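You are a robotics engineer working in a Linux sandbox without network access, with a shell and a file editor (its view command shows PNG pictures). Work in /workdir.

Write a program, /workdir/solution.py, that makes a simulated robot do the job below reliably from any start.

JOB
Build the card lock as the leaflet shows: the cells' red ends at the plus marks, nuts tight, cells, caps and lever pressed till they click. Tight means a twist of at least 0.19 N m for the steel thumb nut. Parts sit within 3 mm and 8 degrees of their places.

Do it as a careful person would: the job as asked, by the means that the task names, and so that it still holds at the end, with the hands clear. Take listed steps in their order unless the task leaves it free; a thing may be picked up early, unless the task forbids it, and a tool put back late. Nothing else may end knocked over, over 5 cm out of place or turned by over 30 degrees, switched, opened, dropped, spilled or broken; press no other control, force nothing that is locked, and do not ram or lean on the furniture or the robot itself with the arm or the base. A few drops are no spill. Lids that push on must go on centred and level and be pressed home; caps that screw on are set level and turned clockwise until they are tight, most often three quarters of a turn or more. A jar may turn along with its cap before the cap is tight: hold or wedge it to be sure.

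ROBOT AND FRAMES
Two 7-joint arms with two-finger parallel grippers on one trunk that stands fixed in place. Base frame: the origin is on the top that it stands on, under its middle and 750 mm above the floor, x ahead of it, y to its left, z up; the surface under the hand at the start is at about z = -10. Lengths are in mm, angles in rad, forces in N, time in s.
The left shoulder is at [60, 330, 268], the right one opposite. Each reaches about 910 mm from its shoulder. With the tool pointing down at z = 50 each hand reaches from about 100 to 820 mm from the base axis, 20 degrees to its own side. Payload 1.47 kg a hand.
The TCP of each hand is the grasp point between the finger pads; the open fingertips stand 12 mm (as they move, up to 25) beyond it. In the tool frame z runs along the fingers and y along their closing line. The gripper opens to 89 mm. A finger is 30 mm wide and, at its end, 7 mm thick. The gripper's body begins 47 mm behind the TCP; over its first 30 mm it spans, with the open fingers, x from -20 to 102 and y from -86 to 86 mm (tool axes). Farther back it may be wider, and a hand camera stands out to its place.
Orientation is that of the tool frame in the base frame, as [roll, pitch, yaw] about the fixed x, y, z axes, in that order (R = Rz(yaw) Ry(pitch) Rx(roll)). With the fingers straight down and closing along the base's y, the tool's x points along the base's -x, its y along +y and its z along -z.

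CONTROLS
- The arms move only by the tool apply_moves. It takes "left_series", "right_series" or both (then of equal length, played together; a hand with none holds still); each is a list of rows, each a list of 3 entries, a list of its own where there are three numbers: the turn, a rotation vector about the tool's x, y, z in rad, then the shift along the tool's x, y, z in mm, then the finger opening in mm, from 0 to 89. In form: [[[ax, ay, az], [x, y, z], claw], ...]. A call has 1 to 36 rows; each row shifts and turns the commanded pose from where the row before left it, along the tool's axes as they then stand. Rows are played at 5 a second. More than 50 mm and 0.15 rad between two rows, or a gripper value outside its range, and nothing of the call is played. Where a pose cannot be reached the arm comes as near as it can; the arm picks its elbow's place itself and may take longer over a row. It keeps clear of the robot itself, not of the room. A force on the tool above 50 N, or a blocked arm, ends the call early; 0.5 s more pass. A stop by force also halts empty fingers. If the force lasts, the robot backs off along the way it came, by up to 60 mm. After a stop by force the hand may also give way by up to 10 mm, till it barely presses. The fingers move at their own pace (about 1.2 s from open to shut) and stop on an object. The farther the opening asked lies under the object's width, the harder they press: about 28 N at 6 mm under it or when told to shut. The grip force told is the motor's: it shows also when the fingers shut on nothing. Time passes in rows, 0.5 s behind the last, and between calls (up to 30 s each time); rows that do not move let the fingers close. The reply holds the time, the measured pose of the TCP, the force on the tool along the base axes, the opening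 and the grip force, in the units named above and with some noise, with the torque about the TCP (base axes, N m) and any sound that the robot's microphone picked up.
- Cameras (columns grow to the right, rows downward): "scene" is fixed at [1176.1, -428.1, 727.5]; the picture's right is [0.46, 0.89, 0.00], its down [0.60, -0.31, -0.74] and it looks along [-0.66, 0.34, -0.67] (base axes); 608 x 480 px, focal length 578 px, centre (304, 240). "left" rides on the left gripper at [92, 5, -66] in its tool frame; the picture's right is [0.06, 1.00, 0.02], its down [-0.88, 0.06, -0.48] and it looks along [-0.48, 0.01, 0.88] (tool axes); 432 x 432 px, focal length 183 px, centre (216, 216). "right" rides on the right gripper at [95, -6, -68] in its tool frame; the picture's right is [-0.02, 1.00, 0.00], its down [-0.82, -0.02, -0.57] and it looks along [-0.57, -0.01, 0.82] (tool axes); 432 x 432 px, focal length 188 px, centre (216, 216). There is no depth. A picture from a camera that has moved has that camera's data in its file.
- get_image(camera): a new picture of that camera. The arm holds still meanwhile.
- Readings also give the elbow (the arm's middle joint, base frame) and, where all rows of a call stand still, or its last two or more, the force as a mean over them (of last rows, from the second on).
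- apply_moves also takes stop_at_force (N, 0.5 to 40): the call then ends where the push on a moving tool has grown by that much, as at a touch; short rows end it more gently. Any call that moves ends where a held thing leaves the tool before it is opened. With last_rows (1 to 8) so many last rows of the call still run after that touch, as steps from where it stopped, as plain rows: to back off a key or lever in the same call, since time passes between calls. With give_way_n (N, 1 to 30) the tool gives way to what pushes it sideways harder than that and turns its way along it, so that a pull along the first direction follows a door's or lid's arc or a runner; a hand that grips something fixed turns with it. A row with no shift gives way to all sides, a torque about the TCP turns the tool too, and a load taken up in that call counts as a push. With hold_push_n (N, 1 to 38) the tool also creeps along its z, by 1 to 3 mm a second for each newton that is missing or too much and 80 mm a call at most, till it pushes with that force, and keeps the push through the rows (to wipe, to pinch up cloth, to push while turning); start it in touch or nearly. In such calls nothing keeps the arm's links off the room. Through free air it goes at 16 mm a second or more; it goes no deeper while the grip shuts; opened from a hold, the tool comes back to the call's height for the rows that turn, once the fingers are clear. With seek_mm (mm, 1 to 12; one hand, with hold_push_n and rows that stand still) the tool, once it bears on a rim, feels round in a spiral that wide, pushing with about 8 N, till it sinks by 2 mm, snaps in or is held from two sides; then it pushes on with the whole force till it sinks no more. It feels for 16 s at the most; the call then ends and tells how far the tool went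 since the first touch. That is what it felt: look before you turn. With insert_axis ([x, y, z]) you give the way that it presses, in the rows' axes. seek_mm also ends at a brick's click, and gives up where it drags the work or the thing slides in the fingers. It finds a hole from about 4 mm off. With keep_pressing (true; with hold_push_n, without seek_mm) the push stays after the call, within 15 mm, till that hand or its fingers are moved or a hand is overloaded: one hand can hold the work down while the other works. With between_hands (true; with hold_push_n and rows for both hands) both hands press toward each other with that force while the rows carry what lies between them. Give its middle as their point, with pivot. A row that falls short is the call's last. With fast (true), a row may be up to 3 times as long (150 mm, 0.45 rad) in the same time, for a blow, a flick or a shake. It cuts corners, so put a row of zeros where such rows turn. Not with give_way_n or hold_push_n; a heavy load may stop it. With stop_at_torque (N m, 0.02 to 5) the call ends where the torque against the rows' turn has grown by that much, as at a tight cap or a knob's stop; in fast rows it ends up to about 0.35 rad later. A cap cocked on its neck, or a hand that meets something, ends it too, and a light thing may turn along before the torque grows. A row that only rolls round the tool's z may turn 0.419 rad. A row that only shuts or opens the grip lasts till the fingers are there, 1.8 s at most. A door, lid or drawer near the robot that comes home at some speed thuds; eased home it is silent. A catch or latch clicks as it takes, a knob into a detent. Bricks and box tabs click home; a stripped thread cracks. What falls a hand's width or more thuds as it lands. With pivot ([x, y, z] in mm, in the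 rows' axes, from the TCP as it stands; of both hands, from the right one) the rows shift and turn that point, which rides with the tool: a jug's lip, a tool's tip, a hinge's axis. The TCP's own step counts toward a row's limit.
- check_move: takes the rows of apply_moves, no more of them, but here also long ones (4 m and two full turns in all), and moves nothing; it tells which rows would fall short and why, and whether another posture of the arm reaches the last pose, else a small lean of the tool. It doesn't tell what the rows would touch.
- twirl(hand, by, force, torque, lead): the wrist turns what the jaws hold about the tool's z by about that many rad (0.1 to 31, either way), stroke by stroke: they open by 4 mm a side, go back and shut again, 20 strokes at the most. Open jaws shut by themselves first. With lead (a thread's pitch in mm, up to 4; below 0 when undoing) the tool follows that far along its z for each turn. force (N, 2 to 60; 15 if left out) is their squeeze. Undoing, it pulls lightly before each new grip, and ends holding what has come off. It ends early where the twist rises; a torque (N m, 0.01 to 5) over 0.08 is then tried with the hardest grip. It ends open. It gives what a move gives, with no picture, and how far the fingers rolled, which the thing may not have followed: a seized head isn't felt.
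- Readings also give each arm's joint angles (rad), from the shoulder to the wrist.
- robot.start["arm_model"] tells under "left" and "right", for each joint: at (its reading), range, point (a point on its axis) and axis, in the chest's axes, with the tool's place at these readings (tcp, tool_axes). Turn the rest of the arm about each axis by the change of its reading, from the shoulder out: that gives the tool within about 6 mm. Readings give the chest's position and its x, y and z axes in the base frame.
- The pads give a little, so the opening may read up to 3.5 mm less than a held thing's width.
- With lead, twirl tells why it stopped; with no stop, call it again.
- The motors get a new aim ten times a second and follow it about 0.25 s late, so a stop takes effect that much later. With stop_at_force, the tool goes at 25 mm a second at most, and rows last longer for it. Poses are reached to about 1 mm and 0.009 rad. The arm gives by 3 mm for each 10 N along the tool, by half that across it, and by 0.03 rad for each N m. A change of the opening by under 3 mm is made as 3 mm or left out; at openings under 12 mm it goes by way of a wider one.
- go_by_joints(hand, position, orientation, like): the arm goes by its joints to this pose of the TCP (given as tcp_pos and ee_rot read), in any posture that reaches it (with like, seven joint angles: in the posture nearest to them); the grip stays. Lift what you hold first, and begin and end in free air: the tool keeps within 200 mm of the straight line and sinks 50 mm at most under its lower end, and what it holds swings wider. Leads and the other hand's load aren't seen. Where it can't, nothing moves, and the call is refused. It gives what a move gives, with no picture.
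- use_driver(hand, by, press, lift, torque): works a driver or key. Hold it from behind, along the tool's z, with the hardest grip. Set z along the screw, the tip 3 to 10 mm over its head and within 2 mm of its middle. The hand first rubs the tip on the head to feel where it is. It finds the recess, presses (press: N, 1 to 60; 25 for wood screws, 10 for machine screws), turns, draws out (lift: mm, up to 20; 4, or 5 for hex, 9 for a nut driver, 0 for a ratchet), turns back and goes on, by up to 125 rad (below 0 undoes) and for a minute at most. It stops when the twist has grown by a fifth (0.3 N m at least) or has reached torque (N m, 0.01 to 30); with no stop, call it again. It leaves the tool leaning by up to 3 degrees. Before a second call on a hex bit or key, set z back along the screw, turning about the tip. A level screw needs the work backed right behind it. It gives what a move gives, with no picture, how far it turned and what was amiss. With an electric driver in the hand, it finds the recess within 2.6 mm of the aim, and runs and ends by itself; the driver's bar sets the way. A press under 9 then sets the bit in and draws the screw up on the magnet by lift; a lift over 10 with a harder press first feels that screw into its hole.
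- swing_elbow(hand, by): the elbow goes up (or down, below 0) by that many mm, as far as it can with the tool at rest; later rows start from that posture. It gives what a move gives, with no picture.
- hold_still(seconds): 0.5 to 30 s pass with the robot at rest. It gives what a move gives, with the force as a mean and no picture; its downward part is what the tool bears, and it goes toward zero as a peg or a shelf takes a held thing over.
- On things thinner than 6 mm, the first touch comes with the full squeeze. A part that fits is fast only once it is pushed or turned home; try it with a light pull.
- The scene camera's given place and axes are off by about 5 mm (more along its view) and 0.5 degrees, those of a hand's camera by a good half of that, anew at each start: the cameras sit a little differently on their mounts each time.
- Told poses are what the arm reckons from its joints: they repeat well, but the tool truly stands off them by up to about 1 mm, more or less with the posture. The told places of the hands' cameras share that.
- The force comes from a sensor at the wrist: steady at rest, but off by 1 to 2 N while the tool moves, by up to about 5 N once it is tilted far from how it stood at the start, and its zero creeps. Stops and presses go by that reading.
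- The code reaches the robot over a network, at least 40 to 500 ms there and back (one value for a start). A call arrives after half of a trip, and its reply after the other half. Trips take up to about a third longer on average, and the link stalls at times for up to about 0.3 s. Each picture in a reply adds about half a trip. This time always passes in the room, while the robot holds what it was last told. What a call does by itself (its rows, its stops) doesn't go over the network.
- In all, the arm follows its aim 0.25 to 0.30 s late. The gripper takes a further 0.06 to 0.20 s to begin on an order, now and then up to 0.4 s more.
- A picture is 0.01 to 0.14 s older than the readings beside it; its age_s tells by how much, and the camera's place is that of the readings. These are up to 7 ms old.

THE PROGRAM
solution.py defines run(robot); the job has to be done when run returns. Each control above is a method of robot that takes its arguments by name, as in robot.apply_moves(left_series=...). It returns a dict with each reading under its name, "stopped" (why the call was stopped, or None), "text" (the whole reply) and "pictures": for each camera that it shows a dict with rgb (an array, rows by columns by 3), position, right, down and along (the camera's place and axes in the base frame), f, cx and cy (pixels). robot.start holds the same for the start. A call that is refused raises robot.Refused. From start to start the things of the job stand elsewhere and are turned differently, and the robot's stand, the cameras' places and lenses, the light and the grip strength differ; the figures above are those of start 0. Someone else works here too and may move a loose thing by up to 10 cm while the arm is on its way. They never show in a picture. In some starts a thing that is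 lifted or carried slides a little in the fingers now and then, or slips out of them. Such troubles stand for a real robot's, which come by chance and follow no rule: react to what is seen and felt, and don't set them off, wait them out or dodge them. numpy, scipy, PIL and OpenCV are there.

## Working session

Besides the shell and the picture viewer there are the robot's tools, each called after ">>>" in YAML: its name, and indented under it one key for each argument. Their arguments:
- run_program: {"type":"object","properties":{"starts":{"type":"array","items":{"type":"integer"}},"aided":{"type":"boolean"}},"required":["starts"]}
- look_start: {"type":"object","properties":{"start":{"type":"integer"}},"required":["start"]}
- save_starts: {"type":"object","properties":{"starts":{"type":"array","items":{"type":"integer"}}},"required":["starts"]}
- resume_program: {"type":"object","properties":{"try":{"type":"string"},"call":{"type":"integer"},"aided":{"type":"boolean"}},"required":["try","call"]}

Start 0 reads:
time_s: 0.0
left_tcp_pos: [446.4, 122.1, 265.1]
left_ee_rot: [-3.141, 0.0, -3.141]
left_ft_force: [0.0, 0.0, 0.0]
left_ft_torque: [0.0, 0.0, 0.0]
left_grip_width: 88.7
left_grip_force: 0.1
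left_joint angles: [0.728, -0.127, -0.222, 2.07, -0.031, 1.196, -2.623]
left_elbow: [78.0, 329.9, 565.4]
right_tcp_pos: [416.0, -203.8, 266.3]
right_ee_rot: [-3.142, 0.0, 3.14]
right_ft_force: [0.0, 0.0, 0.0]
right_ft_torque: [0.0, 0.0, 0.0]
right_grip_width: 88.7
right_grip_force: 0.0
right_joint angles: [1.141, -0.443, -0.684, 2.255, -0.29, 1.251, -2.539]
right_elbow: [52.9, -424.9, 550.1]
chest position: [0.1, -0.0, 268.0]
chest axes: [[1.0, -0.0004, 0.0], [0.0004, 1.0, 0.0], [0.0, 0.0, 1.0]]
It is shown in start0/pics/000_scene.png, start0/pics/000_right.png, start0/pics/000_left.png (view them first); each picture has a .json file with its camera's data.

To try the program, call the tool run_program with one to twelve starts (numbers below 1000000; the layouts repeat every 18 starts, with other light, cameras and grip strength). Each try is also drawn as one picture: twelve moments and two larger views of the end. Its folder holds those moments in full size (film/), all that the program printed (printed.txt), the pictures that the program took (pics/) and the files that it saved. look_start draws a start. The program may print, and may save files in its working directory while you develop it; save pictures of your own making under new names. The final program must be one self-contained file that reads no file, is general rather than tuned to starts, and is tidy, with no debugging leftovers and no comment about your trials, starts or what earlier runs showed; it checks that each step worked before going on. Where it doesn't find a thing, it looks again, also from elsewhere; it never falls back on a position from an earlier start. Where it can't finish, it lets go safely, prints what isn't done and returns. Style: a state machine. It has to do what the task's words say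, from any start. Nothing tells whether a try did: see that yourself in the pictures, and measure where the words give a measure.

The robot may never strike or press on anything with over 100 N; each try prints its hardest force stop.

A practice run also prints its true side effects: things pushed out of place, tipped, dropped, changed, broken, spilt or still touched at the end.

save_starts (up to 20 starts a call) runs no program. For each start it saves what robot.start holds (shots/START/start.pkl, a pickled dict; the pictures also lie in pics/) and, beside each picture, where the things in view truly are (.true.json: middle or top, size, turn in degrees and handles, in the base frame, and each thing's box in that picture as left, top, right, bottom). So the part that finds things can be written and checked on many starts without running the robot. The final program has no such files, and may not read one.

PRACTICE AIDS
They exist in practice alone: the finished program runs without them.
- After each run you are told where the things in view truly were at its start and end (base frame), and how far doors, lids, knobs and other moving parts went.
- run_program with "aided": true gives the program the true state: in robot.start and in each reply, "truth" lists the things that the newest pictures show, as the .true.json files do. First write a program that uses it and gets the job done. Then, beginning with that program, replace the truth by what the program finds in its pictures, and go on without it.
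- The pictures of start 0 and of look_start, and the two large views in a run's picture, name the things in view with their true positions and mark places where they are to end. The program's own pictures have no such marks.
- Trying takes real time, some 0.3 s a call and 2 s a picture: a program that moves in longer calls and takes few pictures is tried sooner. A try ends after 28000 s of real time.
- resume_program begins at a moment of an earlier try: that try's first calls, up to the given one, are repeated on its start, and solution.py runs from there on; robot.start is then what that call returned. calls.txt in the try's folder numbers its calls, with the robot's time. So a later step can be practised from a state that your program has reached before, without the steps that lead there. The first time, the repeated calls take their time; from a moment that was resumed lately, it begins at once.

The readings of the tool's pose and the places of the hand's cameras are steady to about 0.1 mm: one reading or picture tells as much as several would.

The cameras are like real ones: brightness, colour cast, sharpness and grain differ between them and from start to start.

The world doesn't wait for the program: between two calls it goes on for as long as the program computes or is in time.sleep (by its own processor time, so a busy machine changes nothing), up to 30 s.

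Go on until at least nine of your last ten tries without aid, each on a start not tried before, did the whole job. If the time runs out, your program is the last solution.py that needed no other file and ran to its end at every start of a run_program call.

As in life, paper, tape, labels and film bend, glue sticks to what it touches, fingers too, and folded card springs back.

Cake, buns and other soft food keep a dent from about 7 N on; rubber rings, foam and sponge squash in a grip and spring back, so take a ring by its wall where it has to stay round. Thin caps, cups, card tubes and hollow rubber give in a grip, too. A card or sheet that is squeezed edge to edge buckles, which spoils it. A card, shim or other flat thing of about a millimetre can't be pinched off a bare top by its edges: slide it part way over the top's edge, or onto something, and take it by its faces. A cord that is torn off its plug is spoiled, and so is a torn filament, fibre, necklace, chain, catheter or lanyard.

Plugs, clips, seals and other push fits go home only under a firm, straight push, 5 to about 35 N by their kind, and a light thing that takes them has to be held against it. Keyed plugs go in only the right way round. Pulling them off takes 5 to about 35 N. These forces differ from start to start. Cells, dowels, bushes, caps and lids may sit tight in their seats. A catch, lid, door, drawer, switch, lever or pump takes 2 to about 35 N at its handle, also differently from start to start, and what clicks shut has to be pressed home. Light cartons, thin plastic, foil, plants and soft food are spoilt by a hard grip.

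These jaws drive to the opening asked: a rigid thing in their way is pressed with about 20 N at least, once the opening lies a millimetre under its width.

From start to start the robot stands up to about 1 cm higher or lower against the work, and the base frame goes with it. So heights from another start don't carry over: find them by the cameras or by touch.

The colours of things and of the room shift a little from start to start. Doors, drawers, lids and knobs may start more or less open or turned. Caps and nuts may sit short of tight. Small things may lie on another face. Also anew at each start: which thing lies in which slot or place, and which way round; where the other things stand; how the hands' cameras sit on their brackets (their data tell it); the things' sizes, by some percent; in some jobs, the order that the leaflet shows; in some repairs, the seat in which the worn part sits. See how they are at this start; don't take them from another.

```bash
cd /workdir; ls -laR . | head -50; cat start0/pics/*.json; nproc; free -g
```

```text
.:
total 16
drwxr-xr-x  4 agent agent 4096 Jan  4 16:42 .
drwxr-xr-x 22 root  root  4096 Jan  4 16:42 ..
drwxr-xr-x  2 agent agent 4096 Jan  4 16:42 pics
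drwxr-xr-x  3 agent agent 4096 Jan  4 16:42 start0

./pics:
total 8
drwxr-xr-x 2 agent agent 4096 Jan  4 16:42 .
drwxr-xr-x 4 agent agent 4096 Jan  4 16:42 ..

./start0:
total 12
drwxr-xr-x 3 agent agent 4096 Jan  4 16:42 .
drwxr-xr-x 4 agent agent 4096 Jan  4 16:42 ..
drwxr-xr-x 2 agent agent 4096 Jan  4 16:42 pics

./start0/pics:
total 1012
drwxr-xr-x 2 agent agent   4096 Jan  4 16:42 .
drwxr-xr-x 3 agent agent   4096 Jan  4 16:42 ..
-rw-r--r-- 1 agent agent    192 Jan  1  1970 000_left.json
-rw-r--r-- 1 agent agent 296663 Jan  1  1970 000_left.png
-rw-r--r-- 1 agent agent    198 Jan  1  1970 000_right.json
-rw-r--r-- 1 agent agent 285161 Jan  1  1970 000_right.png
-rw-r--r-- 1 agent agent    195 Jan  1  1970 000_scene.json
-rw-r--r-- 1 agent agent 426235 Jan  1  1970 000_scene.png
{"position": [354.6, 126.7, 330.5], "right": [-0.0604, 0.998, -0.0188], "down": [0.8756, 0.062, 0.479], "along": [0.4793, 0.0125, -0.8776], "f": 183.3, "cx": 216.0, "cy": 216.0, "age_s": 0.02}{"position": [321.7, -206.7, 334.1], "right": [0.0259, 0.9997, -0.0012], "down": [0.8176, -0.0205, 0.5753], "along": [0.5751, -0.0159, -0.8179], "f": 187.5, "cx": 216.0, "cy": 216.0, "age_s": 0.036}{"position": [1176.1, -428.1, 727.5], "right": [0.4592, 0.8883, 0.0], "down": [0.596, -0.3081, -0.7415], "along": [-0.6587, 0.3405, -0.6709], "f": 577.7, "cx": 304.0, "cy": 240.0, "age_s": 0.047}2
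               total        used        free      shared  buff/cache   available
Mem:               3           0           3           0           0           3
Swap:              0           0           0
```

View /workdir/start0/pics/000_scene.png

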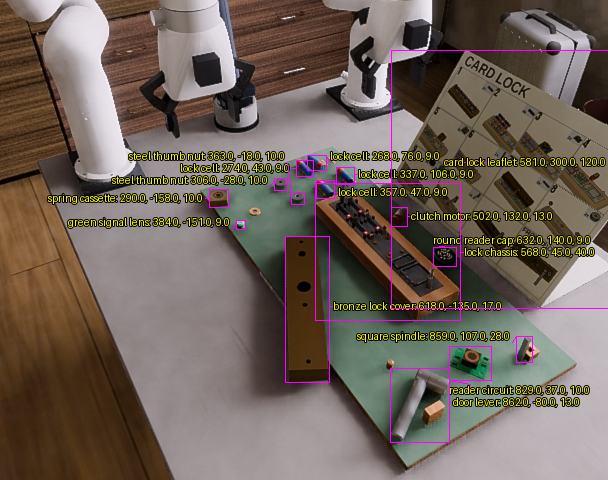

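View /workdir/start0/pics/000_right.png

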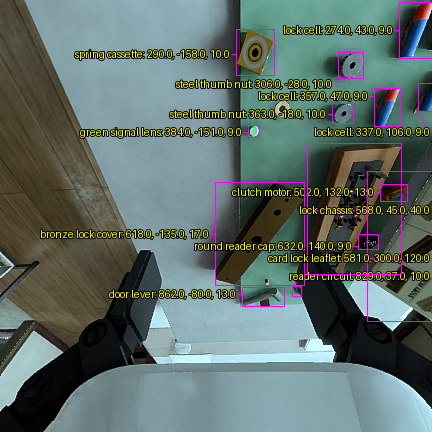

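View /workdir/start0/pics/000_left.png

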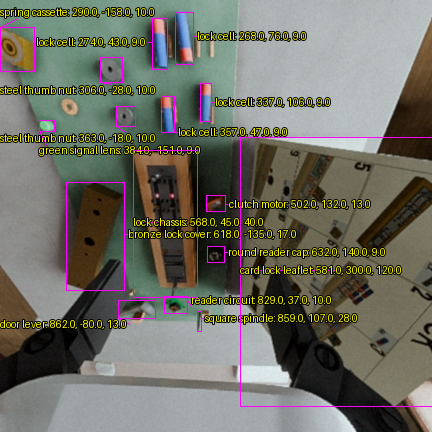

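>>> save_starts:
  starts: [0,1,2,3,4,5,6,7,8,9,10,11,12,13,14,15,16,17]

```text
shots/0: start.pkl, pics/000_scene.true.json, pics/000_right.true.json, pics/000_left.true.json
shots/1: start.pkl, pics/000_scene.true.json, pics/000_right.true.json, pics/000_left.true.json
shots/2: start.pkl, pics/000_scene.true.json, pics/000_right.true.json, pics/000_left.true.json
shots/3: start.pkl, pics/000_scene.true.json, pics/000_right.true.json, pics/000_left.true.json
shots/4: start.pkl, pics/000_scene.true.json, pics/000_right.true.json, pics/000_left.true.json
shots/5: start.pkl, pics/000_scene.true.json, pics/000_right.true.json, pics/000_left.true.json
shots/6: start.pkl, pics/000_scene.true.json, pics/000_right.true.json, pics/000_left.true.json
shots/7: start.pkl, pics/000_scene.true.json, pics/000_right.true.json, pics/000_left.true.json
shots/8: start.pkl, pics/000_scene.true.json, pics/000_right.true.json, pics/000_left.true.json
shots/9: start.pkl, pics/000_scene.true.json, pics/000_right.true.json, pics/000_left.true.json
shots/10: start.pkl, pics/000_scene.true.json, pics/000_right.true.json, pics/000_left.true.json
shots/11: start.pkl, pics/000_scene.true.json, pics/000_right.true.json, pics/000_left.true.json
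shots/12: start.pkl, pics/000_scene.true.json, pics/000_right.true.json, pics/000_left.true.json
shots/13: start.pkl, pics/000_scene.true.json, pics/000_right.true.json, pics/000_left.true.json
shots/14: start.pkl, pics/000_scene.true.json, pics/000_right.true.json, pics/000_left.true.json
shots/15: start.pkl, pics/000_scene.true.json, pics/000_right.true.json, pics/000_left.true.json
shots/16: start.pkl, pics/000_scene.true.json, pics/000_right.true.json, pics/000_left.true.json
shots/17: start.pkl, pics/000_scene.true.json, pics/000_right.true.json, pics/000_left.true.json
```

```bash
cd /workdir; ls -la shots/0 shots/0/pics; cat shots/0/pics/000_scene.true.json; echo; python3 -c "
import pickle
d=pickle.load(open('shots/0/start.pkl','rb'))
for k,v in d.items():
    if k=='pictures':
        for c,p in v.items(): print(c,{a:(b if a!='rgb' else b.shape) for a,b in p.items()})
    else: print(k,repr(v))
"; python3 --version; pip list 2>/dev/null
```

```text
shots/0:
total 1968
drwxr-xr-x  3 agent agent    4096 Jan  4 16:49 .
drwxr-xr-x 20 agent agent    4096 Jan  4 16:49 ..
drwxr-xr-x  2 agent agent    4096 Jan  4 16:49 pics
-rw-r--r--  1 agent agent 1999894 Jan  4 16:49 start.pkl

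shots/0/pics:
total 992
drwxr-xr-x 2 agent agent   4096 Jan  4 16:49 .
drwxr-xr-x 3 agent agent   4096 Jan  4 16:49 ..
-rw-r--r-- 1 agent agent    192 Jan  1  1970 000_left.json
-rw-r--r-- 1 agent agent 286808 Jan  1  1970 000_left.png
-rw-r--r-- 1 agent agent   2700 Jan  1  1970 000_left.true.json
-rw-r--r-- 1 agent agent    198 Jan  1  1970 000_right.json
-rw-r--r-- 1 agent agent 274024 Jan  1  1970 000_right.png
-rw-r--r-- 1 agent agent   2649 Jan  1  1970 000_right.true.json
-rw-r--r-- 1 agent agent    195 Jan  1  1970 000_scene.json
-rw-r--r-- 1 agent agent 413963 Jan  1  1970 000_scene.png
-rw-r--r-- 1 agent agent   2715 Jan  1  1970 000_scene.true.json
{"time_s": 0.0, "things": [{"name": "spring cassette", "centre": [290.0, -158.0, 10.0], "size": [35.0, 35.0, 16.0], "yaw": 70.0, "tilt": 0, "foot_top_z": [2.0, 18.0], "box": [209, 189, 228, 207]}, {"name": "square spindle", "centre": [859.0, 107.0, 28.0], "size": [8.0, 8.0, 51.0], "yaw": -176.0, "tilt": 0, "foot_top_z": [2.0, 53.0], "box": [516, 336, 532, 362]}, {"name": "clutch motor", "centre": [502.0, 132.0, 13.0], "size": [16.0, 35.0, 21.0], "yaw": 29.0, "tilt": 0, "foot_top_z": [2.0, 23.0], "box": [391, 207, 407, 226]}, {"name": "reader circuit", "centre": [829.0, 37.0, 10.0], "size": [53.0, 41.0, 16.0], "yaw": 35.0, "tilt": 0, "foot_top_z": [2.0, 18.0], "box": [449, 346, 491, 380]}, {"name": "bronze lock cover", "centre": [618.0, -135.0, 17.0], "size": [284.0, 57.0, 29.0], "yaw": 155.0, "tilt": 0, "foot_top_z": [2.0, 32.0], "box": [285, 236, 329, 382]}, {"name": "lock cell", "centre": [268.0, 76.0, 9.0], "size": [49.0, 14.0, 14.0], "yaw": 11.0, "tilt": 15, "foot_top_z": [0.0, 18.0], "box": [307, 155, 326, 170]}, {"name": "lock cell", "centre": [337.0, 106.0, 9.0], "size": [49.0, 14.0, 14.0], "yaw": 180.0, "tilt":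 15, "foot_top_z": [0.0, 18.0], "box": [336, 167, 354, 184]}, {"name": "lock cell", "centre": [274.0, 43.0, 9.0], "size": [49.0, 14.0, 14.0], "yaw": -177.0, "tilt": 15, "foot_top_z": [0.0, 18.0], "box": [296, 160, 313, 176]}, {"name": "lock cell", "centre": [357.0, 47.0, 9.0], "size": [49.0, 14.0, 14.0], "yaw": -177.0, "tilt": 15, "foot_top_z": [0.0, 18.0], "box": [316, 180, 334, 198]}, {"name": "steel thumb nut", "centre": [306.0, -28.0, 10.0], "size": [25.0, 25.0, 15.0], "yaw": -69.0, "tilt": 0, "foot_top_z": [2.0, 17.0], "box": [274, 178, 287, 190]}, {"name": "steel thumb nut", "centre": [363.0, -18.0, 10.0], "size": [25.0, 25.0, 15.0], "yaw": -21.0, "tilt": 0, "foot_top_z": [2.0, 17.0], "box": [291, 192, 304, 204]}, {"name": "round reader cap", "centre": [632.0, 140.0, 9.0], "size": [39.0, 39.0, 14.0], "yaw": 72.0, "tilt": 0, "foot_top_z": [2.0, 16.0], "box": [433, 247, 456, 266]}, {"name": "green signal lens", "centre": [384.0, -151.0, 9.0], "size": [16.0, 16.0, 14.0], "yaw": -6.0, "tilt": 0, "foot_top_z": [2.0, 16.0], "box": [236, 220, 245, 229]}, {"name": "door lever", "centre": [862.0, -80.0, 13.0], "size": [24.0, 118.0, 45.0], "yaw": -55.0, "tilt": 90, "foot_top_z": [-1.0, 26.0], "box": [390, 368, 449, 442]}, {"name": "lock chassis", "centre": [568.0, 45.0, 40.0], "size": [314.0, 88.0, 76.0], "yaw": 3.0, "tilt": 0, "foot_top_z": [2.0, 78.0], "box": [315, 183, 460, 320]}, {"name": "card lock leaflet", "centre": [581.0, 300.0, 120.0], "size": [412.0, 189.0, 260.0], "yaw": 3.0, "tilt": 0, "foot_top_z": [-10.0, 250.0], "box": [391, 50, 608, 308]}]}
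stopped None
text 'time_s: 0.0\nleft_tcp_pos: [446.4, 122.1, 265.1]\nleft_ee_rot: [-3.141, 0.0, -3.141]\nleft_ft_force: [0.0, 0.0, 0.0]\nleft_ft_torque: [0.0, 0.0, 0.0]\nleft_grip_width: 88.7\nleft_grip_force: 0.1\nleft_joint angles: [0.728, -0.127, -0.222, 2.07, -0.031, 1.196, -2.623]\nleft_elbow: [78.0, 329.9, 565.4]\nright_tcp_pos: [416.0, -203.8, 266.3]\nright_ee_rot: [-3.142, 0.0, 3.14]\nright_ft_force: [0.0, 0.0, 0.0]\nright_ft_torque: [0.0, 0.0, 0.0]\nright_grip_width: 88.7\nright_grip_force: 0.0\nright_joint angles: [1.141, -0.443, -0.684, 2.255, -0.29, 1.251, -2.539]\nright_elbow: [52.9, -424.9, 550.1]\nchest position: [0.1, -0.0, 268.0]\nchest axes: [[1.0, -0.0004, 0.0], [0.0004, 1.0, 0.0], [0.0, 0.0, 1.0]]'
time_s 0.0
left_tcp_pos [446.4, 122.1, 265.1]
left_ee_rot [-3.141, 0.0, -3.141]
left_ft_force [0.0, 0.0, 0.0]
left_ft_torque [0.0, 0.0, 0.0]
left_grip_width 88.7
left_grip_force 0.1
left_joint angles [0.728, -0.127, -0.222, 2.07, -0.031, 1.196, -2.623]
left_elbow [78.0, 329.9, 565.4]
right_tcp_pos [416.0, -203.8, 266.3]
right_ee_rot [-3.142, 0.0, 3.14]
right_ft_force [0.0, 0.0, 0.0]
right_ft_torque [0.0, 0.0, 0.0]
right_grip_width 88.7
right_grip_force 0.0
right_joint angles [1.141, -0.443, -0.684, 2.255, -0.29, 1.251, -2.539]
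right_elbow [52.9, -424.9, 550.1]
chest position [0.1, -0.0, 268.0]
chest axes [[1.0, -0.0004, 0.0], [0.0004, 1.0, 0.0], [0.0, 0.0, 1.0]]
scene {'position': array([1176.1, -428.1,  727.5]), 'right': array([0.4592, 0.8883, 0.    ]), 'down': array([ 0.596 , -0.3081, -0.7415]), 'along': array([-0.6587,  0.3405, -0.6709]), 'f': 577.7, 'cx': 304.0, 'cy': 240.0, 'age_s': 0.047, 'rgb': (480, 608, 3)}
right {'position': array([ 321.7, -206.7,  334.1]), 'right': array([ 0.0259,  0.9997, -0.0012]), 'down': array([ 0.8176, -0.0205,  0.5753]), 'along': array([ 0.5751, -0.0159, -0.8179]), 'f': 187.5, 'cx': 216.0, 'cy': 216.0, 'age_s': 0.036, 'rgb': (432, 432, 3)}
left {'position': array([354.6, 126.7, 330.5]), 'right': array([-0.0604,  0.998 , -0.0188]), 'down': array([0.8756, 0.062 , 0.479 ]), 'along': array([ 0.4793,  0.0125, -0.8776]), 'f': 183.3, 'cx': 216.0, 'cy': 216.0, 'age_s': 0.02, 'rgb': (432, 432, 3)}
arm_model {'left': {'at': [0.7278, -0.12811, -0.22235, 2.07066, -0.03072, 1.19625, -2.6234], 'range': [[-3.05433, 3.05433], [-2.02458, 2.05949], [-3.05433, 3.05433], [-0.05236, 3.15905], [-3.05433, 3.05433], [-1.65806, 3.10669], [-3.05433, 3.05433]], 'point': [[60.0, 330.0, 0.0], [60.0, 330.0, 0.0], [32.1, 354.9, 290.6], [77.7, 329.7, 297.2], [380.3, 159.8, 243.9], [380.3, 159.8, 243.9], [446.3, 122.2, 146.8]], 'axis': [[0.0, 0.0, -1.0], [0.6653, 0.7466, 0.0], [0.0953, -0.0849, -0.9918], [0.4856, 0.8737, -0.0282], [-0.8083, 0.4611, 0.3661], [0.4956, 0.8686, 0.0004], [0.0, -0.0005, 1.0]], 'slides': [False, False, False, False, False, False, False], 'tcp': [446.3, 122.3, -2.9], 'tool_axes': [[-1.0, 0.0003, 0.0], [0.0003, 1.0, 0.0005], [0.0, 0.0005, -1.0]]}, 'right': {'at': [1.14214, -0.44349, -0.68452, 2.25549, -0.29007, 1.25175, -2.54015], 'range': [[-3.05433, 3.05433], [-2.02458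, 2.05949], [-3.05433, 3.05433], [-0.05236, 3.15905], [-3.05433, 3.05433], [-1.65806, 3.10669], [-3.05433, 3.05433]], 'point': [[60.0, -330.0, 0.0], [60.0, -330.0, 0.0], [7.8, -444.3, 264.7], [53.2, -424.7, 282.1], [353.3, -246.2, 245.2], [353.3, -246.2, 245.2], [416.0, -203.3, 148.2]], 'axis': [[0.0, 0.0, 1.0], [-0.9096, 0.4156, 0.0], [-0.1783, -0.3902, 0.9033], [-0.4673, 0.8415, 0.2713], [0.7835, 0.5363, -0.3138], [-0.5649, 0.8252, -0.0003], [0.0, -0.0004, -1.0]], 'slides': [False, False, False, False, False, False, False], 'tcp': [416.0, -203.3, -1.6], 'tool_axes': [[-1.0, 0.0011, 0.0], [0.0011, 1.0, -0.0004], [0.0, -0.0004, -1.0]]}}
Python 3.13.15
```

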